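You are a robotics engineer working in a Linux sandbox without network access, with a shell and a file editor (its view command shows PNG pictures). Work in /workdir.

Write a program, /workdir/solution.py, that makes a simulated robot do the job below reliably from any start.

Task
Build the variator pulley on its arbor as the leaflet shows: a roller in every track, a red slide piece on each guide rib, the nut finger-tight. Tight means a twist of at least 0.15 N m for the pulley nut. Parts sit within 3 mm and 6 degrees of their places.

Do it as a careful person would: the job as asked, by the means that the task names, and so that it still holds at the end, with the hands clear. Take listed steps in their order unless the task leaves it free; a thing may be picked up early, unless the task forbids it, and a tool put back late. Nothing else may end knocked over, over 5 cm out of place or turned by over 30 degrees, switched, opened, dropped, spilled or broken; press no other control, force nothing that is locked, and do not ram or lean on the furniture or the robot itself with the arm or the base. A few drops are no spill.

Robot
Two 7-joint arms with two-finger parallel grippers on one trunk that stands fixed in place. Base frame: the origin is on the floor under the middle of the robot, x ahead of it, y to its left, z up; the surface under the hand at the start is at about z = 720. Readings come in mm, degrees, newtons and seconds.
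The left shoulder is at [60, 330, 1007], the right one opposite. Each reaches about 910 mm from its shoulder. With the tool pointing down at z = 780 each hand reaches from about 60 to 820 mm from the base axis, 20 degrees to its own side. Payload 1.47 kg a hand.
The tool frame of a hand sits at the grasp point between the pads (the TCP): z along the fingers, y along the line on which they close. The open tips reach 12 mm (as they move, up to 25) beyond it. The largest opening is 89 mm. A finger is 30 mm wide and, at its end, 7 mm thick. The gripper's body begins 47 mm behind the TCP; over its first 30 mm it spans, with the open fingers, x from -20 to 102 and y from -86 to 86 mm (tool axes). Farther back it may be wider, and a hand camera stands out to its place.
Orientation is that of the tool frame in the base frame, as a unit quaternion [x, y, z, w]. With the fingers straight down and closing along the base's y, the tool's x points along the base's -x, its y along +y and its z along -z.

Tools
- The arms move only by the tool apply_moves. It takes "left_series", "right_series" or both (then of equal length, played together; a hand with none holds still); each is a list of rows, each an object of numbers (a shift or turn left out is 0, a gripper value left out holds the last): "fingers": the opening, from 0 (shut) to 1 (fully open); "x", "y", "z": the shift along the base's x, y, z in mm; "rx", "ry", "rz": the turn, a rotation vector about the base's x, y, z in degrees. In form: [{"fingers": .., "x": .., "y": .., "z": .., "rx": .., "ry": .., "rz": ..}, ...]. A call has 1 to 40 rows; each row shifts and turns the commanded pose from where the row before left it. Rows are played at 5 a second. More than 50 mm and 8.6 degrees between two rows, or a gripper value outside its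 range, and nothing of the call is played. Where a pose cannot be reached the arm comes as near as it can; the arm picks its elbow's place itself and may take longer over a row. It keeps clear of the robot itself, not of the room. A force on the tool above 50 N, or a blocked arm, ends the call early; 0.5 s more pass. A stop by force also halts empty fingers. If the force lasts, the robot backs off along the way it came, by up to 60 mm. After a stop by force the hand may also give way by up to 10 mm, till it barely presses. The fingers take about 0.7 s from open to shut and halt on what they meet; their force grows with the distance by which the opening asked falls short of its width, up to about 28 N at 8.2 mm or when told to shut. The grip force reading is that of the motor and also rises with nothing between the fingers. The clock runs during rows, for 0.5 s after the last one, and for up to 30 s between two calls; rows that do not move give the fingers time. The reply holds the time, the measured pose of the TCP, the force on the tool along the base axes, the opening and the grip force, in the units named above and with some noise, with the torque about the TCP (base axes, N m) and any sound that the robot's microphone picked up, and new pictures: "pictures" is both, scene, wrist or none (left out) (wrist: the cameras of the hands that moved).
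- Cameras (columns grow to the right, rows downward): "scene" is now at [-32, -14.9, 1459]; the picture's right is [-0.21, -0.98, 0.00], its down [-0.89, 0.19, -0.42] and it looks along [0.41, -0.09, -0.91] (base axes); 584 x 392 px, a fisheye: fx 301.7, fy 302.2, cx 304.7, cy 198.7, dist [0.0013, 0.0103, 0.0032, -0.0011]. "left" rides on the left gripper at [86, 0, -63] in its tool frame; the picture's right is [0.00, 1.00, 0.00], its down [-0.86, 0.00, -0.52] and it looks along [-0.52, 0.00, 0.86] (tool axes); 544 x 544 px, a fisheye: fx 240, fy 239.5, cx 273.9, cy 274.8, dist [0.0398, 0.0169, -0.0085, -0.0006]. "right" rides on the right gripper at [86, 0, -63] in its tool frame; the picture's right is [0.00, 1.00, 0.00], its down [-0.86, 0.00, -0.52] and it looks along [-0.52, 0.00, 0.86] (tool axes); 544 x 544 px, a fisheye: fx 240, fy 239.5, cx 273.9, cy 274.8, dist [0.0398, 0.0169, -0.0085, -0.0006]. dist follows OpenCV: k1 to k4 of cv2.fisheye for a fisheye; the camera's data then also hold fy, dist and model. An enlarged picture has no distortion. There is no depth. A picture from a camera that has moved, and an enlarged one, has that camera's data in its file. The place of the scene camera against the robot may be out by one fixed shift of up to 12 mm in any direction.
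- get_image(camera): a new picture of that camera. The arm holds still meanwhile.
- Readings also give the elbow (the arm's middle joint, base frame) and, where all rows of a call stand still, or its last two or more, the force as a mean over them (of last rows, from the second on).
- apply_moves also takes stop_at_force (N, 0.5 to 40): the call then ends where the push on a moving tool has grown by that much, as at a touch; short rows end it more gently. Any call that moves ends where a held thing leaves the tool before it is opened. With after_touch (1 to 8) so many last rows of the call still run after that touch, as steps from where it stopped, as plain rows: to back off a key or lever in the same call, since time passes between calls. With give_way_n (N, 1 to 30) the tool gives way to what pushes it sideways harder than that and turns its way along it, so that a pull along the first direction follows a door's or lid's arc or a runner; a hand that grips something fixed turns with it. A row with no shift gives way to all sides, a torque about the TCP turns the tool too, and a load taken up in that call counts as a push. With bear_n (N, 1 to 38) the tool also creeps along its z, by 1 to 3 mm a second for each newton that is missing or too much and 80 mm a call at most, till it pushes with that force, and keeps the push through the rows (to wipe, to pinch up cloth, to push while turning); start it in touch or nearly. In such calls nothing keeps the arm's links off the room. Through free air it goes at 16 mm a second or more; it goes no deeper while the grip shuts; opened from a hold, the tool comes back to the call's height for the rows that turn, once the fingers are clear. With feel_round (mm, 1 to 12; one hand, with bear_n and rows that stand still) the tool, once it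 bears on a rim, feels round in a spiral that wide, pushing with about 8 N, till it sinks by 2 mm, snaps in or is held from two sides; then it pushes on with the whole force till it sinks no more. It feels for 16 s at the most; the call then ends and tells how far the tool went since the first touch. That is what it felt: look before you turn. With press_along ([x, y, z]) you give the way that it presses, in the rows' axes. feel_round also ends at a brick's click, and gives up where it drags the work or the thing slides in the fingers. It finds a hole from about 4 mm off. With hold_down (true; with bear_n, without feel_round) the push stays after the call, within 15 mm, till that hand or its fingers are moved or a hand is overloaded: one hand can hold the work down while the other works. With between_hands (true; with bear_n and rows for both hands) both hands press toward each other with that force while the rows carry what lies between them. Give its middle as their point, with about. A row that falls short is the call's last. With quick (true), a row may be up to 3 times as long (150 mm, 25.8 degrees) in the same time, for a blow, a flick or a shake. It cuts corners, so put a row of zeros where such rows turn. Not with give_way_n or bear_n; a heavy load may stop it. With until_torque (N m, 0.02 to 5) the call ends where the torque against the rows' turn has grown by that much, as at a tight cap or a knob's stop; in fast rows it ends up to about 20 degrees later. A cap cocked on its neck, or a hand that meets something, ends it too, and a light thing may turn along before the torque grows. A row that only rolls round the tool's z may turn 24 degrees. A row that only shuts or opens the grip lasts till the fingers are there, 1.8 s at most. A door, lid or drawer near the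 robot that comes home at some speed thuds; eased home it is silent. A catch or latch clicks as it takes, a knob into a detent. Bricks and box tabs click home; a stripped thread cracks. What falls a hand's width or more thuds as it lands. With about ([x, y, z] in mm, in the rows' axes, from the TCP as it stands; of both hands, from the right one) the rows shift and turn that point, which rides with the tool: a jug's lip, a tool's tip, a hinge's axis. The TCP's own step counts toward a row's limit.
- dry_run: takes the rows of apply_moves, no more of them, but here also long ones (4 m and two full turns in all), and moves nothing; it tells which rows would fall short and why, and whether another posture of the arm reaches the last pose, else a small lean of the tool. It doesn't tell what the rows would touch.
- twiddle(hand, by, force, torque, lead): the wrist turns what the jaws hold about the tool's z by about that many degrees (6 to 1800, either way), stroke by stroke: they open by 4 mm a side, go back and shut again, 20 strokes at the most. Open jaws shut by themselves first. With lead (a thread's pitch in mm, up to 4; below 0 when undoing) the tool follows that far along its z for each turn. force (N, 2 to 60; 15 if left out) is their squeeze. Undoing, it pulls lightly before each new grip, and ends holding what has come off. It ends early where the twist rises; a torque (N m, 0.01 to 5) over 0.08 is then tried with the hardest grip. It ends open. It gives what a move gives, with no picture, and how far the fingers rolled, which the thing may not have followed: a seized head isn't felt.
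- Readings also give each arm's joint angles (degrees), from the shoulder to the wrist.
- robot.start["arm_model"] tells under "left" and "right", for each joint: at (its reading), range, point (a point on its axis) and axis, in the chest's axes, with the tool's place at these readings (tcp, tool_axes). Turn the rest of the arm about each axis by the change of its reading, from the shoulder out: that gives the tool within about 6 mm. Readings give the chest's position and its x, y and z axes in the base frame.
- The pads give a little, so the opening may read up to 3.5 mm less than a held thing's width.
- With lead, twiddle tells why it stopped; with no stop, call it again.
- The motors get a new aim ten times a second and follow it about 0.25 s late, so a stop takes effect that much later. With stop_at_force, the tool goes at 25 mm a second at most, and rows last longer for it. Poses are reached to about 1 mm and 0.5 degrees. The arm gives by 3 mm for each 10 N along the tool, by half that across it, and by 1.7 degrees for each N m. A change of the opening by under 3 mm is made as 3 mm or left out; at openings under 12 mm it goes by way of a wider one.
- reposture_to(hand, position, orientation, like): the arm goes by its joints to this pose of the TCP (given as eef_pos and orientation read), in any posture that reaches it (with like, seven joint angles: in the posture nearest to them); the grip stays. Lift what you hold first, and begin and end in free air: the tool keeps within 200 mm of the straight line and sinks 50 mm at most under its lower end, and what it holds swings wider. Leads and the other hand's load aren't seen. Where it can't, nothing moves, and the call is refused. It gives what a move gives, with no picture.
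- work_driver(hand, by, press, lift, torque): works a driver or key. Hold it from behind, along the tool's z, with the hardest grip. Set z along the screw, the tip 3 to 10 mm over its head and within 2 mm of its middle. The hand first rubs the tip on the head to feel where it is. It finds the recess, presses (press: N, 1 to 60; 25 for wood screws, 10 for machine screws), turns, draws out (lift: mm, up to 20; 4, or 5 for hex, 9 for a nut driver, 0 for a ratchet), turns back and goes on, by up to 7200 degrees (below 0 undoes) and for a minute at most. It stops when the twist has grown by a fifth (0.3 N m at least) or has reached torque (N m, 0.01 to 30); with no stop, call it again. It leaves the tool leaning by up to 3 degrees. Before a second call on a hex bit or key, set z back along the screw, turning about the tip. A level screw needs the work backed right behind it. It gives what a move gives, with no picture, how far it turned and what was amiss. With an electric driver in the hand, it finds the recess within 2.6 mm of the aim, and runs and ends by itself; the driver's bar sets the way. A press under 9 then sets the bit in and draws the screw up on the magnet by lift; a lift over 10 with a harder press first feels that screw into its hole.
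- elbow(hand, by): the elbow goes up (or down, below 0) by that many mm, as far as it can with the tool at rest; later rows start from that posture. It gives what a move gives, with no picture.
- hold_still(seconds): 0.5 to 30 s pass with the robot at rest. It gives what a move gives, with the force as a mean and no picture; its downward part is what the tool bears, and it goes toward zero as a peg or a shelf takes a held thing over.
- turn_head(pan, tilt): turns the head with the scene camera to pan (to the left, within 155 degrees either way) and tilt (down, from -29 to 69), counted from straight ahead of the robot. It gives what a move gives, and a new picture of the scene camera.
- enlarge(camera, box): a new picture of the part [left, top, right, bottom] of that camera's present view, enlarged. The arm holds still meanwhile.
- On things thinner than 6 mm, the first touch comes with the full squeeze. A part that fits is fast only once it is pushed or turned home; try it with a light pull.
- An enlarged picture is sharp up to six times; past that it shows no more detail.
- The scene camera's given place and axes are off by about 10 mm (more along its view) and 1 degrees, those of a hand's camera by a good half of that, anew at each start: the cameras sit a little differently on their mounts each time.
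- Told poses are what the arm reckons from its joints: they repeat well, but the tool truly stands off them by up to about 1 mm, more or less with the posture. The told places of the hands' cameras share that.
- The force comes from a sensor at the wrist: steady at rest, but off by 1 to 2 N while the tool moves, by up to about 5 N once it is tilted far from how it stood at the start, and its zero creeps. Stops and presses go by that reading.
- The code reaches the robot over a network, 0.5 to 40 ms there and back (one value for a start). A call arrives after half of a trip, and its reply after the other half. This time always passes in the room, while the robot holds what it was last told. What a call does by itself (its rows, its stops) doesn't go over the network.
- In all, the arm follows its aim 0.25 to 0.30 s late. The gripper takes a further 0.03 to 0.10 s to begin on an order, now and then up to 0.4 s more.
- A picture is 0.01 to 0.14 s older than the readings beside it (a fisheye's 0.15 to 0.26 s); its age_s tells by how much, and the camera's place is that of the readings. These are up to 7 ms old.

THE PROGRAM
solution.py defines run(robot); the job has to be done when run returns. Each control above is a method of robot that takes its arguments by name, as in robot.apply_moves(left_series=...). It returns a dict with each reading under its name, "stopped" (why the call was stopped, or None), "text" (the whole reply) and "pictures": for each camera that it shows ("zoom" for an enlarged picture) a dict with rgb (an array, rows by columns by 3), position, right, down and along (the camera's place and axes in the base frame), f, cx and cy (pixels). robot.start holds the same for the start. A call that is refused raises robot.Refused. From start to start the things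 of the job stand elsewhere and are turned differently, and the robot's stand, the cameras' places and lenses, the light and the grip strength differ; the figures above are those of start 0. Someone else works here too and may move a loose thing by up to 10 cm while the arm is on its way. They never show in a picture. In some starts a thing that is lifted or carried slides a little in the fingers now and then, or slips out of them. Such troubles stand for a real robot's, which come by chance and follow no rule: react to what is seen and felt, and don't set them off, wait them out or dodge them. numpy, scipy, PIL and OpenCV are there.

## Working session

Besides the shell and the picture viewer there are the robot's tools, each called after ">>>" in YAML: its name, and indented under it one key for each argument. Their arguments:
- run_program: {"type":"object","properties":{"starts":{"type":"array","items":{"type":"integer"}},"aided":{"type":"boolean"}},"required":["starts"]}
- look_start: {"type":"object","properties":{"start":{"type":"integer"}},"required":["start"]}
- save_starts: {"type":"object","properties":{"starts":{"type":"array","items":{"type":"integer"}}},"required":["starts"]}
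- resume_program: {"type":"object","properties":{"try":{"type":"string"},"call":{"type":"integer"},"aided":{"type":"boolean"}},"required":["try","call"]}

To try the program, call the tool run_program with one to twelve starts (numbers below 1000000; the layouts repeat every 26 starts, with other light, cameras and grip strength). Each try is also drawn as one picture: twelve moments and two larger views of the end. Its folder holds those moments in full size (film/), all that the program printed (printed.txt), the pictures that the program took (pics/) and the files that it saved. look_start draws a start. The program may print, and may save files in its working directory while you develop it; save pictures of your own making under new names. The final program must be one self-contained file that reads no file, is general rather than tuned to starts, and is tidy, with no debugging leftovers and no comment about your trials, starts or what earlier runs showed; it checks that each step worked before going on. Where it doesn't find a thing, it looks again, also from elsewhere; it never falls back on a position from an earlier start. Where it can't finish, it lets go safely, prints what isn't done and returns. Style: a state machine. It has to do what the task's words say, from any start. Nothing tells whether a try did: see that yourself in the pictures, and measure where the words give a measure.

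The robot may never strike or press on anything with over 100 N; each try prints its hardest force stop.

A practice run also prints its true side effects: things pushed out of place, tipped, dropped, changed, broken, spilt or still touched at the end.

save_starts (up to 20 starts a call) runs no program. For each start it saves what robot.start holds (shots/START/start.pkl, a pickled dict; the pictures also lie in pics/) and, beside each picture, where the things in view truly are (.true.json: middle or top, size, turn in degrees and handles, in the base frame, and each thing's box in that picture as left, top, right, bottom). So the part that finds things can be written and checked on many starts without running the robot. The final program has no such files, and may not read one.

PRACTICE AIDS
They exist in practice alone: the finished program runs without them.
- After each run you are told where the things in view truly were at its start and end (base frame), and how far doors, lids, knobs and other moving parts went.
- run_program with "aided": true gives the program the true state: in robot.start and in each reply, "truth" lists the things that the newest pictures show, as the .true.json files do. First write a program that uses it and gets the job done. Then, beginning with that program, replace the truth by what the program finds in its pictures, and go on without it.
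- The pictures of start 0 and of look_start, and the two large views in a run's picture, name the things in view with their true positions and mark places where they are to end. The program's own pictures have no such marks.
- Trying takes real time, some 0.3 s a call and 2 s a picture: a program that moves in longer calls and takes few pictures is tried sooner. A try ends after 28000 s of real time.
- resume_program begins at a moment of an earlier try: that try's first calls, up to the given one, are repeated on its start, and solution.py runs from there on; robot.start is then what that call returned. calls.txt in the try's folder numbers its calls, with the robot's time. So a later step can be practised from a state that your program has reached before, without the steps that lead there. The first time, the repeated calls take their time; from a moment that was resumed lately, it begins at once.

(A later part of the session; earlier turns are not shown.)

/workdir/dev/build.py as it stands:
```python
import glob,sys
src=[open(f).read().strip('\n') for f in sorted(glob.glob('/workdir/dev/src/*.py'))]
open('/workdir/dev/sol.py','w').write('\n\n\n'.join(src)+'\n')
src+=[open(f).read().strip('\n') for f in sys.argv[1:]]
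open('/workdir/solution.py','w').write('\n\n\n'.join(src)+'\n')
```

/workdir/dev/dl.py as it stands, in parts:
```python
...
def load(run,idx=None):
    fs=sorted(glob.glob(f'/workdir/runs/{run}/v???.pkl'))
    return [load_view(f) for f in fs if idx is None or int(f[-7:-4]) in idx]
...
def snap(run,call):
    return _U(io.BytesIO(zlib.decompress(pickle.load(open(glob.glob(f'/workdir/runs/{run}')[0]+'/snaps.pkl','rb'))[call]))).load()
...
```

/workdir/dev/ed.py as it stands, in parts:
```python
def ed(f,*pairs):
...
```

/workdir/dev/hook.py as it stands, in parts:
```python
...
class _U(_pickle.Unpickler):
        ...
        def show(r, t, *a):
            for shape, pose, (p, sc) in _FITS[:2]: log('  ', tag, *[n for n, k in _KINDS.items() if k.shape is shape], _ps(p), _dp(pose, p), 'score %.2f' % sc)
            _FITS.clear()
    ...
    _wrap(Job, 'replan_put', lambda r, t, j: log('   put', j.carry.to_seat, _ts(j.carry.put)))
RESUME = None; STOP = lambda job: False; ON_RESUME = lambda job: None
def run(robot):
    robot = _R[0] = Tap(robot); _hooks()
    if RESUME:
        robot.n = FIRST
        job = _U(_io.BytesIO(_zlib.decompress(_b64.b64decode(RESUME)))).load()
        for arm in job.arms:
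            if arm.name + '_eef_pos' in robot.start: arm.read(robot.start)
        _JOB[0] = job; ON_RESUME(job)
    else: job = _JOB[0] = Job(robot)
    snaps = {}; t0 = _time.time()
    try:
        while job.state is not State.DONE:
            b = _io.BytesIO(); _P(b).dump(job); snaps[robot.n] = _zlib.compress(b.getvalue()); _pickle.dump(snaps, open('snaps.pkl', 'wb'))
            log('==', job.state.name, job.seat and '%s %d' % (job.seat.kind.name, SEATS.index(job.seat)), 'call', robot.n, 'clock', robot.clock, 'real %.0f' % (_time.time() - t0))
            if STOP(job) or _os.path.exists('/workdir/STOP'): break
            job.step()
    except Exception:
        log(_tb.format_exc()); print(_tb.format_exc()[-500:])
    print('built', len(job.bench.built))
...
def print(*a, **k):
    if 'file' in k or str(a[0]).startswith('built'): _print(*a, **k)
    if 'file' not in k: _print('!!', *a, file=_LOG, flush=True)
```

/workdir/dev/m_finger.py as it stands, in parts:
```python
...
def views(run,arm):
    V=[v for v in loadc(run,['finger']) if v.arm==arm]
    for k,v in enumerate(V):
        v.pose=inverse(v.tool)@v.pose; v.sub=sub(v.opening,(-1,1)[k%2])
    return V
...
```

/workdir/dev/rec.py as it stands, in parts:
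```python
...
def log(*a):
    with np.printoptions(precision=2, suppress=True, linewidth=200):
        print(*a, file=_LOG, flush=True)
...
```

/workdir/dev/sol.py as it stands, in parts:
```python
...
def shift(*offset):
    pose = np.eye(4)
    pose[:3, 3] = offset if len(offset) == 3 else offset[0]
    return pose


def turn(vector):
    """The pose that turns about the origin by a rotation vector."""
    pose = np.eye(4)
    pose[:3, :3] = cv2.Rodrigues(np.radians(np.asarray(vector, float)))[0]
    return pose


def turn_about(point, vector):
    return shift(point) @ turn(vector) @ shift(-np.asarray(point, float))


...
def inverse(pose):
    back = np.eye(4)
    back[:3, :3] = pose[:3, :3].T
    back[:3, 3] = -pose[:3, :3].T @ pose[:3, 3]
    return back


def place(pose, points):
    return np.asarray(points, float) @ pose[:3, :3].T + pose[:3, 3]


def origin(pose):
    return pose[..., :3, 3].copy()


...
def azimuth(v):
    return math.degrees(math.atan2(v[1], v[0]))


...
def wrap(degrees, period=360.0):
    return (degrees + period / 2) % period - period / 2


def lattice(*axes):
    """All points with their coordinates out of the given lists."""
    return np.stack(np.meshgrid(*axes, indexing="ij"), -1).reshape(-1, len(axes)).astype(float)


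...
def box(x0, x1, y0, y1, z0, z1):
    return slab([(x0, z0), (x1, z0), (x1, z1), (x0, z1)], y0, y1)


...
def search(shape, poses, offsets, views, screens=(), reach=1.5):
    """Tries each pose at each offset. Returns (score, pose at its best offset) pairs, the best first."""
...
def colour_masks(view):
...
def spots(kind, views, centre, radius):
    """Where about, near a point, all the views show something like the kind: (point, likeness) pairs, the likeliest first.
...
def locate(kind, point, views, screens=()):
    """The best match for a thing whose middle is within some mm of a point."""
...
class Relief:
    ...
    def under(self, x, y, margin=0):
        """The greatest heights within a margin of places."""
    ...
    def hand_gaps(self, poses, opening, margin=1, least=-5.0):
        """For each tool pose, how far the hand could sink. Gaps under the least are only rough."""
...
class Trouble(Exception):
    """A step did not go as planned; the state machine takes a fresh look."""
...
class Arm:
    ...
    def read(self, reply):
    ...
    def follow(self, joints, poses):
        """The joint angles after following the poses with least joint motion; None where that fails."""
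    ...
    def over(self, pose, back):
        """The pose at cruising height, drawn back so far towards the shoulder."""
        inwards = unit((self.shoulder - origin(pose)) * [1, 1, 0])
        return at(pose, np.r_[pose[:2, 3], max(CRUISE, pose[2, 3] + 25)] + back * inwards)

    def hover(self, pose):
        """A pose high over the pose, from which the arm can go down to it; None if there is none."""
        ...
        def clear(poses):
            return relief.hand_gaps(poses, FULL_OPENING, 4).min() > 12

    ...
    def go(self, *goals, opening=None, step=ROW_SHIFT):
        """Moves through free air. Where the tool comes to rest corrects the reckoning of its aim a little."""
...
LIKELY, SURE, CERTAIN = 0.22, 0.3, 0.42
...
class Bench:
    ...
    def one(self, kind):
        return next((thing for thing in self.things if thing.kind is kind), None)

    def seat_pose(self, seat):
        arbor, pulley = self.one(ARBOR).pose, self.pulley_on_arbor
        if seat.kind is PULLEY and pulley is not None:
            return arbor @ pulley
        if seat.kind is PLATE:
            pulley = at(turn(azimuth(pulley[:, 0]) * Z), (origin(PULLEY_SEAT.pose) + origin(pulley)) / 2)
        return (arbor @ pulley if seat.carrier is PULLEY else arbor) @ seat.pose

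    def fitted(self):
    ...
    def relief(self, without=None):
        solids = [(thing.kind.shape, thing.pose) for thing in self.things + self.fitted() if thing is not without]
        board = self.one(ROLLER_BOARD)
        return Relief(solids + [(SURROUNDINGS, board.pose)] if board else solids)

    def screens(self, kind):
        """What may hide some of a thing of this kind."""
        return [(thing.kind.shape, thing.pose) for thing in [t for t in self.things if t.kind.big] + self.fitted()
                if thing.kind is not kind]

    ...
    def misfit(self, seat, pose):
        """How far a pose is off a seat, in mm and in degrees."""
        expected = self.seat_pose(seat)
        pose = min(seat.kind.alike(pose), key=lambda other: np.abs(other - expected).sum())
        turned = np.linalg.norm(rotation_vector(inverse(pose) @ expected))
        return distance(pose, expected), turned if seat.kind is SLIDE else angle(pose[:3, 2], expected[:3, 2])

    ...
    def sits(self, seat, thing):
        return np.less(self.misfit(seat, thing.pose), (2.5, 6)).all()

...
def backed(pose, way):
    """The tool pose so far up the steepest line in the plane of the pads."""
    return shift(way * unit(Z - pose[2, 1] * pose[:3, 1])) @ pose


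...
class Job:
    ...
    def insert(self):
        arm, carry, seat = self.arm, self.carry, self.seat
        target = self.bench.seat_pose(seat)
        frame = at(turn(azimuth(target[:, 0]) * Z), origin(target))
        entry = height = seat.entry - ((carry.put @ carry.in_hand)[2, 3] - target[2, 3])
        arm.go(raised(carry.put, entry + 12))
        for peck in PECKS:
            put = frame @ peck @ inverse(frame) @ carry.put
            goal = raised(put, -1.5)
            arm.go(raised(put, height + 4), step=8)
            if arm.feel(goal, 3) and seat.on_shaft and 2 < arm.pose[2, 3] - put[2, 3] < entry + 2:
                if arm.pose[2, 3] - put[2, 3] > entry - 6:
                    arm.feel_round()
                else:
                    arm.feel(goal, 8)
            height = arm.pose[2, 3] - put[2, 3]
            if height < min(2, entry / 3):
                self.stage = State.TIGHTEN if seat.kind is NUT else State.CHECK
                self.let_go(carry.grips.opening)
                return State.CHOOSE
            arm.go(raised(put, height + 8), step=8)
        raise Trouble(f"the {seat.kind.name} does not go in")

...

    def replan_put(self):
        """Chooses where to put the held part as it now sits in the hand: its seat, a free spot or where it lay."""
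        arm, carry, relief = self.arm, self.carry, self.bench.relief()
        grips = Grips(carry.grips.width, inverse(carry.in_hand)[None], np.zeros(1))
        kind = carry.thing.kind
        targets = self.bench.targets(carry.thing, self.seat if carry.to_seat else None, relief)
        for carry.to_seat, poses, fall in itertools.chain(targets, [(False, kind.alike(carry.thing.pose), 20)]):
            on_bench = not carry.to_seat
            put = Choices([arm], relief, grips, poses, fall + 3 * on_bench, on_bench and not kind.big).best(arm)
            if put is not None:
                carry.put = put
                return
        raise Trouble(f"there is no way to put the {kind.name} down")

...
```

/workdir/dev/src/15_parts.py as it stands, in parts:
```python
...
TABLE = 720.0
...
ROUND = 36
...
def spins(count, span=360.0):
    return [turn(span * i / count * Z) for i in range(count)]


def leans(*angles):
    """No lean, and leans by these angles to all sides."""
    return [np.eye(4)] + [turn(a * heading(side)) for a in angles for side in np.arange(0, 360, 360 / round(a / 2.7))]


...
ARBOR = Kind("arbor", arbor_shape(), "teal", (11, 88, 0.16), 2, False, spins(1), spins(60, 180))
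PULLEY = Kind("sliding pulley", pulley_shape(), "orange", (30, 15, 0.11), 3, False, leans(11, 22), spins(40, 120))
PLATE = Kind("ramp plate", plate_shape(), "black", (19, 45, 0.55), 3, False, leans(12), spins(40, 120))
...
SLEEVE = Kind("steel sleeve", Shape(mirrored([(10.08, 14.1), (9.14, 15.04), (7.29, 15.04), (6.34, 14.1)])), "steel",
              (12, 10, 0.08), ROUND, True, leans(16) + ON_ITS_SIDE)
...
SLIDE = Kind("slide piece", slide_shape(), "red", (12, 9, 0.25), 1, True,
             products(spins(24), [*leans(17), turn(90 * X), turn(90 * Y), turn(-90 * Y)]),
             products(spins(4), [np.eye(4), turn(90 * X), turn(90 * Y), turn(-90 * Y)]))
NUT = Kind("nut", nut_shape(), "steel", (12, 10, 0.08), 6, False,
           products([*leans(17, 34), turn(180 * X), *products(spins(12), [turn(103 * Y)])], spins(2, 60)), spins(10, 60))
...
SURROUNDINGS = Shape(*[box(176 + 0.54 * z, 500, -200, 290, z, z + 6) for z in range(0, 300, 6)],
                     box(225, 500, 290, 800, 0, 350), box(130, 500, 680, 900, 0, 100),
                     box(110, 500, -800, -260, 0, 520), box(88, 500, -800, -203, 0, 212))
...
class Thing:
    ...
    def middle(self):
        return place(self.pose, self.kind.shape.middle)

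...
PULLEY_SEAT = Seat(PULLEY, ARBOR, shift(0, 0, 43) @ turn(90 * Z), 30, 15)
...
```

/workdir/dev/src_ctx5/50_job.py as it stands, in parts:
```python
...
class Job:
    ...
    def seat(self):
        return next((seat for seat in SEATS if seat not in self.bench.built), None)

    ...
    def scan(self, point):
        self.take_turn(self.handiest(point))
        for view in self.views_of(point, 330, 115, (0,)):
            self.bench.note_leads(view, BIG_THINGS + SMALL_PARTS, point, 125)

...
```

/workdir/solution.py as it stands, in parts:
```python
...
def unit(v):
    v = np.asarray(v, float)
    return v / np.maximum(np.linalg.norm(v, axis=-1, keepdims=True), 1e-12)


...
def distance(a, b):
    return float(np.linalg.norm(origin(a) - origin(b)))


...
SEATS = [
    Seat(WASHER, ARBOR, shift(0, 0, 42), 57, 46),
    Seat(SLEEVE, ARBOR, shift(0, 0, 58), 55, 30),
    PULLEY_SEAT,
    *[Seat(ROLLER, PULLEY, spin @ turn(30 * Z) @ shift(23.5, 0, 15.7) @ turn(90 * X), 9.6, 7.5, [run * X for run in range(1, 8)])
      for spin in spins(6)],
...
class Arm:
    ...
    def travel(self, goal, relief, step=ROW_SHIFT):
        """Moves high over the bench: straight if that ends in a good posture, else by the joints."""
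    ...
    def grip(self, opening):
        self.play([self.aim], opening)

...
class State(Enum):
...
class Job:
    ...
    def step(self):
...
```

```bash
cd /workdir/dev && python3 - <<'E'
from ed import ed
ed('15','box(88, 500, -800, -203, 0, 212)','box(88, 500, -800, -198, 0, 212)',
 'leans(11, 22), spins(40, 120))','leans(11, 22, 33), spins(40, 120))','leans(12), spins(40, 120))','leans(12, 24, 36), spins(40, 120))')
ed('27','''    """Where about, near a point, all the views show something like the kind: (point, likeness) pairs, the likeliest first.

    A single view cannot tell the height, so the usual one is taken.
''','''    """Where about, near a point, the views show something like the kind: (point, likeness) pairs, the likeliest first.

    One view in four may miss it. A single view cannot tell the height, so the usual one is taken.
''',
'''    likeness = np.prod(np.maximum(plans, 0), 0).ravel() ** (1 / len(views)) / least
''','''    plans = np.sort(np.maximum(plans, 0), 0)[len(views) // 4:]
    likeness = np.prod(plans, 0).ravel() ** (1 / len(plans)) / least
''',
'''    """How much of what would be seen of a thing shows its colour."""''','''    """How much of what would be seen of a thing shows its colour. Steel is so plain that what is hidden counts against it."""''',
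'''        hits.extend(colour_masks(view)[kind.colour][row, column])
''','''        hits += [*colour_masks(view)[kind.colour][row, column]] + [0] * (len(points) - len(row)) * (kind.colour == "steel")
''')
ed('30','''def waypoints(''','''class Knock(Trouble):
    """The arm met something where there should have been free air."""


def waypoints(''',
'''            raise Trouble(f"the {self.name} arm stopped: {stop or 'it fell short'}")''',
'''            raise Knock(stop) if stop and "left the tool" not in stop else Trouble(stop or f"the {self.name} arm fell short")''')
ed('35','''    """The loose things as they were last seen, the leads on others, and the seats that are filled."""
''','''    """The loose things as they were last seen, the leads on others, and the seats that are filled.

    berth is the extra room that is left to the surroundings.
    """
''','''        self.pulley_on_arbor = None

''','''        self.pulley_on_arbor, self.berth = None, 0

''',
'[(SURROUNDINGS, board.pose)] if board else solids)','[(SURROUNDINGS, board.pose @ shift(self.berth * (Y + Z - X)))] if board else solids)',
'''    def study(self, views, kind, centre):
        """Replaces what was known around a point by what close views of it show. Returns the best score for the kind."""
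''','''    def nooks(self):
        """Points on and around the assembly, where a dropped part is easily overlooked."""
        arbor = self.one(ARBOR)
        return list(place(arbor.pose, [*lattice([-48, 48], [-50, 50], [25]), 70 * Z])) if arbor else []

    def in_arbor_base(self, point):
        arbor = self.one(ARBOR)
        return arbor is not None and (np.abs(place(inverse(arbor.pose), point)) < (65, 70, 14.5)).all()

    def study(self, views, kind, centre, thorough=False):
        """Replaces what was known around a point by what close views of it show. Returns the best score for the kind.

        A thorough study also tries the spots that a known thing would explain.
        """
''',
'''            points = [point for point, _ in spots(example, views, centre, radius)[:3]]
            for point in points or [centre.copy()] * (colour == kind.colour):
                if not self.explained(example, point, views[0]):
                    point[2] = max(min(point[2], relief.under(*point[:2], 8) + 14), TABLE + example.blob[0])
                    found += [locate(other, point, views, self.screens(other)) for other in kinds if other.colour == colour]
''','''            sought = colour == kind.colour
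            points = [point for point, _ in spots(example, views, centre, radius)] or [centre.copy()] * sought
            points = sorted(((self.explained(example, point, views[0]), point) for point in points), key=lambda pair: pair[0])
            for explained, point in points[:3]:
                point[2] = max(min(point[2], relief.under(*point[:2], 8) + 14), TABLE + example.blob[0])
                if not explained:
                    found += [locate(other, point, views, self.screens(other)) for other in kinds if other.colour == colour]
                elif thorough and sought:
                    found.append(locate(kind, point, views, self.screens(kind)))
''',
'''            floor = boards.under(*thing.middle[:2])
            if thing.score > SURE and thing.middle[2] > floor - 5:
''','''            floor = boards.under(*thing.middle[:2])
            sunken = thing.middle[2] < floor - 5 or thing.kind.colour == "steel" and self.in_arbor_base(thing.middle)
            if thing.score > SURE and not sunken:
''',
'else 6 * (not thing.kind.big)','else 6 * (not thing.kind.big and not new.kind.big)',
'''        return np.less(self.misfit(seat, thing.pose), (2.5, 6)).all()''','''        """The lean of a small round part is hard to measure, and its guide leaves it little once it is home."""
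        return np.less(self.misfit(seat, thing.pose), (2.5, 13 if seat.kind.folds == ROUND else 6)).all()''')
ed('40','''        way_in = [backed(pose, way) for way in (6, 12, 18, 24)]
        if self.relief.hand_gaps(way_in, self.grips.opening).min() > 0 and arm.hover(pose) is not None:
            return pose
''','''        way_in = [backed(pose, way) for way in (6, 12, 18, 24, 40)] + [arm.over(pose, back) for back in (0, 35)]
        if self.relief.hand_gaps(way_in, self.grips.opening).min() > 0 and arm.hover(pose) is not None:
            return pose
''')
ed('50','''        state = self.state
        try:
            self.state = getattr(self, state.name.lower())()
        except (Trouble, self.robot.Refused) as trouble:
            print(f"{state.name.lower()}: {trouble}")
            self.troubles += 4 if isinstance(trouble, Missing) else 1
''','''        """Runs one state. Whatever goes wrong in it, the next thing is to get the hand clear."""
        state = self.state
        try:
            self.state = getattr(self, state.name.lower())()
        except Exception as trouble:
            print(f"{state.name.lower()}: {trouble}")
            self.troubles += {Missing: 4, Knock: 3}.get(type(trouble), 1)
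            self.bench.berth += 12 * isinstance(trouble, Knock)
''',
'if thing.score > CERTAIN and np.less(bench.misfit(seat, thing.pose), (2, 5)).all():','if thing.score > CERTAIN and bench.sits(seat, thing):',
'def examine(self, kind, point, arm=None):','def examine(self, kind, point, arm=None, thorough=False):',
'''            if not LIKELY < self.bench.study(views, kind, point) < (SURE if kind.level else CERTAIN):
''','''            score = self.bench.study(views, kind, point, thorough)
            if score > (SURE if kind.level else CERTAIN) or score < LIKELY and not thorough:
''',
'''        bench = self.bench
        tiles = lattice''','''        bench, nooks = self.bench, self.bench.nooks()
        tiles = lattice''',
('''            if bench.one(kind) and all(lead''','''            if thing:
                return thing
        raise Missing'''),
'''            if bench.one(kind) and all(lead.likeness < np.inf for lead in leads):
                thing = self.examine(kind, bench.one(kind).middle)
            elif leads:
                lead = max(leads, key=bench.promise)
                bench.leads.remove(lead)
                thing = self.examine(kind, lead.point)
            elif nooks and not kind.level:
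                thing = self.examine(kind, nooks.pop(), thorough=True)
            elif tiles:
                self.scan(tiles.pop())
                continue
            else:
                break
''',
'arm.go(backed(pose, 40), backed(pose, 24), opening=opening)','arm.go(backed(pose, 40), backed(pose, 24), opening=opening, step=25)',
'''            arm.go(high)

    def let_go''','''            arm.go(arm.over(arm.aim, 35) if high is None else high)

    def let_go''')
E
python3 build.py; cat ed.py; grep -n "raise Missing" -B8 src/50_job.py
```

```text
def ed(f,*pairs):
    import glob
    p=glob.glob(f'/workdir/dev/src/{f}*.py')[0] if f[0].isdigit() else '/workdir/dev/'+f
    s=open(p).read()
    for a,b in zip(pairs[::2],pairs[1::2]):
        if isinstance(a,tuple):
            assert s.count(a[0])==1,(s.count(a[0]),a[0]); i=s.index(a[0]); j=s.index(a[1],i+1) if a[1] else len(s); s=s[:i]+b+s[j:]
        else:
            assert s.count(a)==1,(s.count(a),a); s=s.replace(a,b)
    open(p,'w').write(s)
344-                thing = self.examine(kind, nooks.pop(), thorough=True)
345-            elif tiles:
346-                self.scan(tiles.pop())
347-                continue
348-            else:
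349-                break
350-            if thing:
351-                return thing
352:        raise Missing(f"no {kind.name} is to be found")
```

```bash
cd /workdir/dev && python3 - <<'E'
from ed import ed
ed('30','''            raise Knock(stop) if stop and "left the tool" not in stop else Trouble(stop or f"the {self.name} arm fell short")''',
'''            stop = stop or f"the {self.name} arm fell short"
            raise Knock(stop) if "force" in stop or "blocked" in stop else Trouble(stop)''')
E
echo 'Bench.berth = 0' >> dl.py; sed -i 's/^RESUME = None;/Bench.berth = 0\nRESUME = None;/' hook.py; python3 build.py; cat > t_reg.py <<'E'
import re
for r in sorted(glob.glob('/workdir/runs/030*/log.txt')):
    run=r.split('/')[-2]; txt=open(r).read(); out=[]
    for kind in (SLEEVE,PULLEY,PLATE,NUT):
        for m in re.finditer(r'== PLAN %s \d+ call (\d+).*\n\s+view (\d+).*\n\s+view (\d+)'%kind.name,txt):
            j=snap(run,int(m[1])); V=load(run,[int(m[2]),int(m[3])]); b=j.bench; c=V[0].P[0]
            b.things=[t for t in b.things if t.kind is not kind]
            t0=time.time(); s=b.study(V,kind,c); t=b.one(kind)
            old=re.search(r'locate %s \[.*?\] \[(.*?)\] tilt \S+ yaw \S+ score (\S+)'%kind.name,txt[m.end():])
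            out.append('%s %s>%.2f'%(kind.name[-3:],old[2],s)+(' d%.1f'%np.linalg.norm(origin(t.pose)-np.array(old[1].split(),float)) if t else ' NONE')+' %.0fs;'%(time.time()-t0))
    print(run[-3:],*out)
E
cd ..; dev/py < dev/t_reg.py
```

```text
105 eve 0.23>0.60 NONE 7s; ley 0.63>0.63 d0.1 2s;
107 eve 0.15>0.63 NONE 15s; ley 0.64>0.64 d0.0 3s; ate 0.90>0.90 d0.1 1s; nut 0.54>0.54 d0.1 13s;
108 eve 0.17>0.48 NONE 8s; ley 0.71>0.71 d0.0 3s; ate 0.85>0.85 d0.1 1s; nut 0.55>0.55 d0.0 9s;
110 eve 0.49>0.48 d0.1 10s; ley 0.70>0.70 d0.1 3s; ate 0.85>0.85 d0.1 1s; nut 0.65>0.65 d0.1 13s;
111 eve 0.44>0.44 d0.0 5s; ley 0.67>0.67 d0.0 2s; ate 0.81>0.81 d0.1 1s; nut 0.65>0.65 d0.1 9s;
112 eve 0.28>0.61 NONE 9s; ley 0.63>0.63 d0.0 2s; ate 0.84>0.83 d0.0 1s; nut 0.57>0.56 d0.1 9s;
113 eve 0.25>0.55 NONE 9s; ley 0.66>0.66 d0.0 3s; ate 0.88>0.87 d0.1 1s; nut 0.59>0.58 d0.0 14s;
114 eve 0.47>0.46 d0.1 10s; ley 0.65>0.65 d0.1 3s; ley 0.35>0.35 d0.0 2s;
117 eve 0.30>0.00 NONE 0s; ate 0.75>0.75 d0.1 1s; nut 0.53>0.53 d0.0 8s;
118 eve 0.26>0.56 NONE 10s; ley 0.03>0.05 NONE 2s; ate 0.93>0.92 d0.1 1s; nut 0.45>0.45 d0.0 8s;
119 eve 0.23>0.67 NONE 8s; ley 0.67>0.67 d0.1 2s; ate 0.76>0.75 d0.0 1s; nut 0.63>0.63 d0.0 14s;
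120 eve 0.22>0.63 NONE 12s; ley 0.60>0.60 d0.0 2s;
```

```bash
cd /workdir/dev && cat > mk <<'E'
#!/usr/bin/env python3
"""dev/mk [run call]... [-e 'python code']: dev build with hooks, optionally resuming snapshots (chosen by the clock)"""
import sys,subprocess,pickle,base64,re
a=sys.argv[1:];extra=''
if '-e' in a: i=a.index('-e');extra=a[i+1];a=a[:i]
subprocess.run(['python3','/workdir/dev/build.py','/workdir/dev/rec.py','/workdir/dev/hook.py'],check=True)
R=[]
for run,call in zip(a[::2],a[1::2]):
    clock=float(re.search(r'call %s clock (\S+)'%call,open(f'/workdir/runs/{run}/log.txt').read())[1])
    R.append((clock,int(call),run,base64.b64encode(pickle.load(open(f'/workdir/runs/{run}/snaps.pkl','rb'))[int(call)])))
with open('/workdir/solution.py','a') as f:
    if a: f.write('RESUME = %r\n'%R)
    f.write(extra+'\n')
compile(open('/workdir/solution.py').read(),'s','exec')
E
python3 - <<'E'
from ed import ed
ed('hook.py','''        robot.n = FIRST
        job = _U(_io.BytesIO(_zlib.decompress(_b64.b64decode(RESUME)))).load()
''','''        robot.clock, robot.n, name, blob = min(RESUME, key=lambda r: abs(r[0] - robot.start['clock']) + distance(shift(robot.start.get(_peek(r[3]).name + '_eef_pos', origin(_peek(r[3]).pose))), _peek(r[3]).pose))
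        job = _U(_io.BytesIO(_zlib.decompress(_b64.b64decode(blob)))).load(); job.name = name; job.built0 = len(job.bench.built); job.steps = 0
        log('resumed', name, robot.n)
''','def run(robot):','''def _peek(blob): return _U(_io.BytesIO(_zlib.decompress(_b64.b64decode(blob)))).load().arm
FUMBLE = {}; _DICE = np.random.default_rng()
def _fumble(job):
    c = job.carry
    if job.state is State.AIM and job.holding and FUMBLE.get(SEATS.index(job.seat), 0) > 0:
        FUMBLE[SEATS.index(job.seat)] -= 1
        high = job.arm.hover(c.put); off = _DICE.uniform(0, 70 if c.thing.kind.big else 35) * unit(origin(job.arm.pose) - origin(high))
        job.arm.travel(shift(off) @ high, job.bench.relief(), step=25)
        log('!! FUMBLE', off.round()); job.arm.grip(c.grips.width + 8); job.arm.grip(0)
def run(robot):''','            job.step()','            _fumble(job); job.step()')
E
cd ..; dev/mk 030_start114 129 030_start105 443 030_start120 356 030_start111 80 -e 'STOP=lambda j: j.troubles>5 or len(j.bench.built)>j.built0'
```

```text
(no output)
```

>>> resume_program:
  try: "030_start114"
  call: 129

```text
start 114: the program ran to its end; ended at 214 s after 12 calls; force stops 0; side effects: none; picture: runs/032_start114/film.png
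truly, at the start (base frame, mm): pulley arbor middle [676.0, 181.0, 769.0], turned 6.0 degrees; pulley washer middle [705.0, 18.0, 737.0], turned -89.0 degrees; pulley washer middle [706.0, -37.0, 737.0], turned -89.0 degrees; steel sleeve middle [562.0, -98.0, 745.0], turned 67.0 degrees; sliding pulley middle [537.0, 464.0, 745.0], turned 145.0 degrees; roller weight middle [535.0, -4.0, 736.0], turned 6.0 degrees; roller weight middle [573.0, -149.0, 726.0], turned 145.0 degrees; roller weight middle [454.0, -69.0, 726.0], turned -71.0 degrees; roller weight middle [745.0, -17.0, 728.0], turned 113.0 degrees; roller weight middle [653.0, -138.0, 728.0], turned 161.0 degrees; roller weight middle [744.0, -117.0, 728.0], turned -164.0 degrees; slide piece middle [573.0, -60.0, 738.0], turned 33.0 degrees; slide piece middle [598.0, 17.0, 736.0], turned 97.0 degrees; slide piece middle [701.0, -75.0, 736.0], turned 134.0 degrees; ramp plate middle [691.0, 379.0, 741.0], turned -107.0 degrees; pulley nut middle [628.0, -34.0, 734.0], turned -164.0 degrees
truly, at the end (base frame, mm): pulley arbor middle [676.0, 181.0, 769.0], turned 6.0 degrees; pulley washer middle [705.0, 18.0, 737.0], turned -89.0 degrees; pulley washer middle [675.0, 181.0, 762.0], turned 130.0 degrees; steel sleeve middle [676.0, 180.0, 778.0], turned 66.0 degrees; sliding pulley middle [676.0, 180.0, 778.0], turned -114.0 degrees; roller weight middle [535.0, -4.0, 736.0], turned 6.0 degrees; roller weight middle [573.0, -149.0, 726.0], turned 145.0 degrees; roller weight middle [454.0, -69.0, 726.0], turned -71.0 degrees; roller weight middle [745.0, -17.0, 728.0], turned 113.0 degrees; roller weight middle [653.0, -138.0, 728.0], turned 161.0 degrees; roller weight middle [744.0, -117.0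, 728.0], turned -164.0 degrees; slide piece middle [573.0, -60.0, 738.0], turned 33.0 degrees; slide piece middle [598.0, 17.0, 736.0], turned 97.0 degrees; slide piece middle [701.0, -75.0, 736.0], turned 134.0 degrees; ramp plate middle [691.0, 379.0, 741.0], turned -107.0 degrees; pulley nut middle [628.0, -34.0, 734.0], turned -164.0 degrees
built 3
```

>>> resume_program:
  try: "030_start105"
  call: 443

```text
start 105: the program ran to its end; ended at 797 s after 77 calls; force stops 0; side effects: none; picture: runs/033_start105/film.png
truly, at the start (base frame, mm): pulley arbor middle [655.0, 135.0, 769.0], turned -116.0 degrees; pulley washer middle [757.0, -34.0, 737.0], turned -96.0 degrees; pulley washer middle [751.0, -89.0, 737.0], turned -96.0 degrees; steel sleeve middle [544.0, -168.0, 735.0], turned -66.0 degrees; sliding pulley middle [595.0, 342.0, 749.0], turned 54.0 degrees; roller weight middle [754.0, 0.0, 736.0], turned 100.0 degrees; roller weight middle [507.0, -59.0, 726.0], turned 156.0 degrees; roller weight middle [679.0, 0.0, 736.0], turned -137.0 degrees; roller weight middle [556.0, -84.0, 737.0], turned 126.0 degrees; roller weight middle [624.0, -120.0, 736.0], turned -18.0 degrees; roller weight middle [623.0, 12.0, 736.0], turned 152.0 degrees; slide piece middle [758.0, -195.0, 725.0], turned -11.0 degrees; slide piece middle [710.0, -155.0, 736.0], turned -23.0 degrees; slide piece middle [651.0, -70.0, 736.0], turned 158.0 degrees; ramp plate middle [751.0, 348.0, 741.0], turned -93.0 degrees; pulley nut middle [694.0, -85.0, 734.0], turned 31.0 degrees
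truly, at the end (base frame, mm): pulley arbor middle [655.0, 135.0, 769.0], turned -116.0 degrees; steel sleeve middle [655.0, 135.0, 778.0], turned 23.0 degrees; sliding pulley middle [655.0, 135.0, 778.0], turned 2.0 degrees; roller weight middle [666.0, 155.0, 779.0], turned -28.0 degrees; roller weight middle [667.0, 115.0, 779.0], turned -148.0 degrees; roller weight middle [643.0, 155.0, 779.0], turned -148.0 degrees; roller weight middle [679.0, 136.0, 779.0], turned 92.0 degrees; roller weight middle [644.0, 114.0, 779.0], turned -30.0 degrees; roller weight middle [632.0, 134.0, 779.0], turned -88.0 degrees; slide piece middle [621.0, 114.0, 789.0], turned -149.0 degrees; slide piece middle [654.0, 175.0, 789.0], turned 92.0 degrees; slide piece middle [691.0, 116.0, 789.0], turned -28.0 degrees; ramp plate middle [751.0, 348.0, 741.0], turned -93.0 degrees; pulley nut middle [694.0, -85.0, 734.0], turned 31.0 degrees; pulley board middle [687.0, 352.0, 728.0], turned -93.0 degrees; roller board middle [651.0, -78.0, 730.0], turned -96.0 degrees
built 12
```

```bash
cd /workdir; for r in runs/03[23]_*; do dev/lg $(basename $r) 0 1000 | grep -v '^track\|^put\|^in hand' | cut -c1-170 | head -24; done
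```

```text
resumed 030_start114 129
== PLAN sliding pulley 2 call 129 clock 194.6 v1 v2
locate sliding pulley [676. 181. 750.] [676.0 180.7 763.9] tilt 0.1 yaw 96.0 score 0.41 v3 v4
!! built 3

resumed 030_start105 443
== PLAN slide piece 11 call 443 clock 665.0 v1 v2
locate slide piece [ 760. -195. 732.] [758.5 -197.1 725.4] tilt 92.7 yaw -128.1 score 0.66
plan right slide piece w 13 STAGE pick [757.9 -201.6 747.8] spin 93 lean 4@52 put [443.1 0.6 748.3] spin 93 lean 4@52 part in tool [ 3.5 0. 22.55]
== PICK slide piece 11 call 453 clock 678.9
== SET_DOWN slide piece 11 call 461 clock 705.2 v3
== PLAN slide piece 11 call 469 clock 717.8 v4 v5
locate slide piece [443. 6. 732.] [443.2 6.1 725.2] tilt 90.3 yaw -160.4 score 0.86
plan left slide piece w 13 STAGE pick [441.6 26.4 747.7] spin -88 lean 60@-86 put [459.2 5.2 755.5] spin 0 lean 13@-180 part in tool [-9.08 -0. 28.98]
== PICK slide piece 11 call 476 clock 727.5
== SET_DOWN slide piece 11 call 482 clock 744.7 v6
== PLAN slide piece 11 call 490 clock 757.7 v7 v8
locate slide piece [446. 5. 732.] [446.9 5.0 727.9] tilt 0.3 yaw -0.5 score 0.86
plan left slide piece w 13 seat pick [446.7 5.0 755.4] spin -0 lean 0@26 put [620.4 113.1 816.3] spin -148 lean 0@66 part in tool [-0. -0. 27.55]
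== PICK slide piece 11 call 497 clock 763.9
== AIM slide piece 11 call 503 clock 776.7 v9
== INSERT slide piece 11 call 507 clock 781.9
== CHECK slide piece 11 call 513 clock 790.9 v11 v12
sight slide piece [621.2 113.6 788.7] tilt 1.1 yaw -149.1 d[-0.11 0.07 0.04] r[0.2 -1.1 -0.7] score 0.67
!! built 12
```

```bash
cd /workdir; dev/py <<'E'
import re
for r in sorted(glob.glob('/workdir/runs/030*/log.txt')):
    txt=open(r).read(); out=[]
    for seat in (2,8,11,12,13,14):
        m=list(re.finditer(r'== CHECK [a-z ]+ %d call[\s\S]*?track arbor .*? yaw (\S+).*\n.*?track sliding pulley .*? yaw (\S+)'%seat,txt))
        if m: out.append('%d:%.1f'%(seat,wrap(float(m[-1][2])-float(m[-1][1])-90,120)))
    print(r[-11:-8],*out)
E
dev/lg 030_start110 250 285 | cut -c1-170 | head -9;  dev/lg 030_start111 178 205 | cut -c1-170 | head -9; dev/lg 030_start111 435 465 | cut -c1-170 | head -9
```

```text
105 2:0.0 8:-0.9
107 2:0.1 8:3.4 11:1.2 12:0.7 13:1.0 14:0.7
108 2:-0.1 8:0.5 11:1.9 12:1.7 13:1.8 14:1.7
110 2:-0.6 8:-0.3 11:-0.9 12:-0.8 13:-0.6 14:-1.0
111 2:-0.1 8:0.4 11:3.0 12:2.9 13:3.0 14:2.8
112 2:-0.4 8:1.8 11:2.4 12:2.8 13:2.7 14:7.4
113 2:0.4 8:0.4 11:0.8 12:0.8 13:0.6 14:0.8
114
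117 2:0.1 8:-0.1 11:-1.1 12:-1.4 13:-1.2 14:-1.6
118 2:0.4 8:-6.8 11:-7.1 12:-8.0 13:-6.3 14:-6.3
119 2:-0.2 8:-3.4 11:-4.1 12:-4.1 13:-3.9 14:-4.0
120 2:-0.4 8:0.4
 v57
track arbor [668.3 -39.5 719.5] tilt 0.3 yaw -16.6 d[0.16 0.24 0.04] r[0.2 -0.2 0.1] score 0.50
track sliding pulley [667.1 -39.8 762.7] tilt 0.1 yaw 72.4 d[-0.09 0.19 -0.59] r[0.4 0.1 -0.5] score 0.63
sight roller [649.5 -55.4 778.2] tilt 87.9 yaw -137.2 d[0.08 -0.09 0.38] r[-2.1 0.5 -5.2] score 0.58
== PLAN roller 6 call 252 clock 346.2 v58 v59
locate roller [ 516. -268. 732.] [518.6 -267.5 728.4] tilt 90.3 yaw -85.3 score 0.86
plan right roller w 13 seat pick [518.8 -267.5 756.6] spin -83 lean 0@-173 put [672.6 -64.7 812.9] spin 102 lean 0@12 part in tool [ 0. -0. 28.15]
== PICK roller 6 call 258 clock 352.4
!! pick: the fingers stand 0.0 mm apart instead of 13
 v42
track arbor [697.4 -94.7 720.4] tilt 0.3 yaw 141.6 d[0.34 -0.05 -0.39] r[-0.3 0.1 -0.1] score 0.46
track sliding pulley [697.5 -94.9 763.2] tilt 0.3 yaw -128.6 d[0.16 0.15 -0.20] r[0.2 -0.2 -0.1] score 0.66
sight roller [693.6 -118.2 778.7] tilt 92.2 yaw -98.6 d[0.13 -0.23 0.27] r[2.0 -0.1 -4.2] score 0.76
== PLAN roller 4 call 180 clock 238.7 v43 v44
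locate roller [ 691. -300. 738.] [690.9 -300.8 737.2] tilt 90.1 yaw -108.0 score 0.99
locate washer [ 733. -308. 738.] [732.0 -308.3 738.1] tilt 0.8 yaw 0.9 score 0.90
plan right roller w 13 seat pick [690.8 -300.8 765.3] spin 70 lean 0@-20 put [716.6 -110.1 813.6] spin 141 lean 0@-129 part in tool [-0. -0. 28.15]
== PICK roller 4 call 186 clock 244.5
 v94
track arbor [697.4 -95.1 720.9] tilt 0.1 yaw 141.4 d[0.06 -0.16 0.29] r[-0.1 0.1 0.3] score 0.55
track sliding pulley [697.8 -95.4 763.7] tilt 0.1 yaw -125.7 d[0.10 0.06 -0.29] r[-0.1 -0.1 0.4] score 0.65
sight slide piece [738.2 -99.8 789.5] tilt 1.2 yaw -6.0 d[0.10 -0.35 -0.04] r[0.1 -1.1 -0.4] score 0.64
== PLAN slide piece 11 call 436 clock 612.6 v95 v96
locate slide piece [ 555. -351. 738.] [554.9 -354.6 731.7] tilt 15.2 yaw 5.3 score 0.49
plan right slide piece w 13 seat pick [547.7 -354.4 758.3] spin 5 lean 15@-1 put [681.0 -58.5 817.0] spin 114 lean 0@2 part in tool [ 0. 0. 27.55]
== PICK slide piece 11 call 442 clock 620.0
!! pick: a finger met something on the way down
```

```bash
cd /workdir; grep -E "^==|track sliding" runs/030_start112/log.txt | tail -14 | cut -c1-110; c=$(grep "== TIGHTEN" runs/030_start112/log.txt | awk '{print $6}'); dev/mv 030_start112 $((c+8)) $((c+24)) | cut -c1-210;  grep -E "^== (INS)|track sliding" runs/030_start118/log.txt | awk '/^==/{printf "\n%s %s %s %s:",$3,$4,$5,$6} /track/{printf " %s",$10}' | head -9
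```

```text
== PLAN nut 14 call 560 clock 867.0 real 1219
== PICK nut 14 call 568 clock 882.0 real 1243
== AIM nut 14 call 576 clock 908.3 real 1269
   track sliding pulley [702.9 159.8 762.0] tilt 1.0 yaw -34.9 d[0.24 0.14 0.12] r[0.1 -0.8 -0.2] score 0.78
   track sliding pulley [702.9 159.8 762.0] tilt 1.0 yaw -34.7 d[-0.09 0.13 0.10] r[-0.3 -0.1 0.2] score 0.78
== INSERT nut 14 call 582 clock 914.8 real 1282
== CHOOSE nut 14 call 588 clock 922.7 real 1296
== TIGHTEN nut 14 call 588 clock 922.7 real 1296
   track sliding pulley [702.2 160.6 762.7] tilt 0.3 yaw -34.9 d[-0.34 -0.20 0.11] r[0.2 1.5 -0.7] score 0.59
   track sliding pulley [702.5 160.3 762.6] tilt 0.1 yaw -27.7 d[0.13 -0.07 -0.07] r[-0.2 -0.2 -1.2] score 0.4
== CHECK nut 14 call 617 clock 1099.7 real 1693
   track sliding pulley [702.5 159.9 762.7] tilt 0.4 yaw -30.2 d[0.12 0.16 -0.24] r[-0.0 -0.2 -2.1] score 0.52
== CHOOSE None call 624 clock 1105.9 real 1700
== WITHDRAW None call 624 clock 1105.9 real 1700
596 936.8 reposture_to left  -> [476.9,243.2,965.5] [-0.9,0.1,-0.5] [0.0,-0.17,-0.01] 88.4 0.1
597 942.7 reposture_to left  -> [464.9,197.5,966.0] [-1.0,0.1,-0.1] [-0.01,-0.17,0.0] 88.4 0.1
598 944.8 reposture_to left  -> [729.1,113.9,922.3] [-1.2,0.2,0.1] [-0.01,-0.2,0.01] 88.4 0.0
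599 945.9 hold_still left {seconds=0.5} -> [729.0,113.9,922.2] [-1.1,0.2,-0.2] [-0.01,-0.2,-0.01] 88.4 0.0
601 947.3 left {rows=4,sum=[-67.7,120.3,-17.0,0.0,0.0,0.0],f=[]} -> [660.6,234.3,905.2] [-0.9,-0.1,-0.2] [0.02,-0.16,0.0] 88.4 0.0
602 948.3 hold_still left {seconds=0.5} -> [661.3,234.6,905.2] [-1.0,0.0,-0.1] [0.02,-0.18,0.0] 88.4 0.0
604 952.2 left {rows=5,sum=[41.1,-74.5,-24.9,0.6,10.2,23.2],f=[]} -> [702.3,160.7,880.5] [-1.0,0.2,-0.2] [0.0,-0.17,-0.01] 88.4 0.0
605 953.2 left {rows=2,sum=[-0.1,-0.2,-18.2,0.0,-0.0,0.0],f=[24.1]} -> [701.9,160.5,862.5] [-0.6,0.1,0.2] [-0.01,-0.13,0.0] 24.5 0.0
606 955.7 left {saf=4,rows=9,sum=[0.1,-0.1,-24.2,0.0,-0.0,0.0],f=[]} -> [702.3,160.9,837.8] [-1.0,0.1,-0.3] [0.02,-0.18,0.0] 24.5 0.1
607 956.7 left {rows=1,sum=[0.0,0.0,0.0,0.0,0.0,0.0],f=[0.0]} -> [702.5,160.8,837.8] [-0.1,-0.4,-0.2] [0.01,-0.18,0.0] 19.0 28.3
608 993.8 twiddle left {hand=left,by=540,torque=0.25,lead=1.25} -> [702.1,160.2,836.0] [-1.3,0.1,-0.4] [0.0,-0.21,0.0] 29.2 0.0 fingers rolled=540.0 | strokes=4
609 994.6 left {rows=1,sum=[0.0,-0.1,0.1,0.0,0.0,0.0],f=[]} -> [702.1,160.2,836.0] [-1.2,0.1,-0.2] [0.01,-0.21,0.0] 29.2 0.0
610 1032.3 twiddle left {hand=left,by=540,torque=0.25,lead=1.25} -> [702.1,160.0,834.7] [-1.1,0.1,-0.1] [0.01,-0.2,0.0] 29.2 0.1 fingers rolled=540.0 | strokes=4
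611 1033.1 left {rows=1,sum=[0.0,0.1,-0.5,-0.1,-0.1,0.0],f=[]} -> [702.0,160.0,834.6] [-1.0,0.1,-0.3] [0.01,-0.18,0.0] 29.2 0.0
612 1071.1 twiddle left {hand=left,by=540,torque=0.25,lead=1.25} -> [702.3,160.3,833.1] [-1.2,0.0,-0.4] [0.02,-0.2,0.0] 29.2 0.0 fingers rolled=540.0 | strokes=4

washer 0 call 83:
steel sleeve 1 call:
sliding pulley 2 call: 20.2 20.2
roller 3 call 202: 19.3 15.8 15.7 15.7
roller 4 call 246: 15.6 15.6 15.7
roller 5 call 275: 14.6 14.7 14.6
roller 6 call 307: 14.6 14.6 14.7
roller 7 call 336: 12.9 12.9 12.9
```

```bash
cd /workdir/dev && python3 - <<'E'
from ed import ed
ed('35','turned if seat.kind is SLIDE else','turned if seat.kind in (SLIDE, PULLEY) else')
ed('50','''                self.stage = State.TIGHTEN if seat.kind is NUT else State.CHECK
''','''                if seat.kind is PLATE:
                    self.square_up()
                self.stage = State.TIGHTEN if seat.kind is NUT else State.CHECK
''','''    def replan_put(self):''','''    def square_up(self):
        """The pulley spins freely; if it has, the plate that is still held turns it back to stand as in the leaflet."""
        arm, bench = self.arm, self.bench
        drift = wrap(azimuth((inverse(PULLEY_SEAT.pose) @ bench.pulley_on_arbor)[:, 0]), 120)
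        goal = turn_about(bench.one(ARBOR).middle, -drift * Z) @ arm.aim
        if abs(drift) > 3.5 and arm.follow(arm.joints, [goal]) is not None:
            arm.go(goal)
            bench.pulley_on_arbor = turn(-drift * Z) @ bench.pulley_on_arbor

    def replan_put(self):''')
ed('hook.py','''            if STOP(job) or''','''            if robot.truth and job.seat and job.troubles and job.state.name in ('PICK', 'RECOVER', 'NUDGE', 'WITHDRAW'):
                log('   truth', *['%s t%s' % (np.round(t['centre']).astype(int), t.get('tilt')) for t in robot.truth if 'centre' in t and job.seat.kind.name.split()[-1] in t['name'].replace('pulley ', '') and 'board' not in t['name']])
            if STOP(job) or''')
E
cd ..; dev/mk -e '
STOP=lambda j: j.troubles>7 or j.steps>260
FUMBLE.update({s:int(_DICE.random()<p) for s,p in ((0,.3),(1,.4),(2,.3),(4,.25),(7,.25),(10,.4),(12,.5),(13,.6),(14,.9))})'
```

```text
(no output)
```

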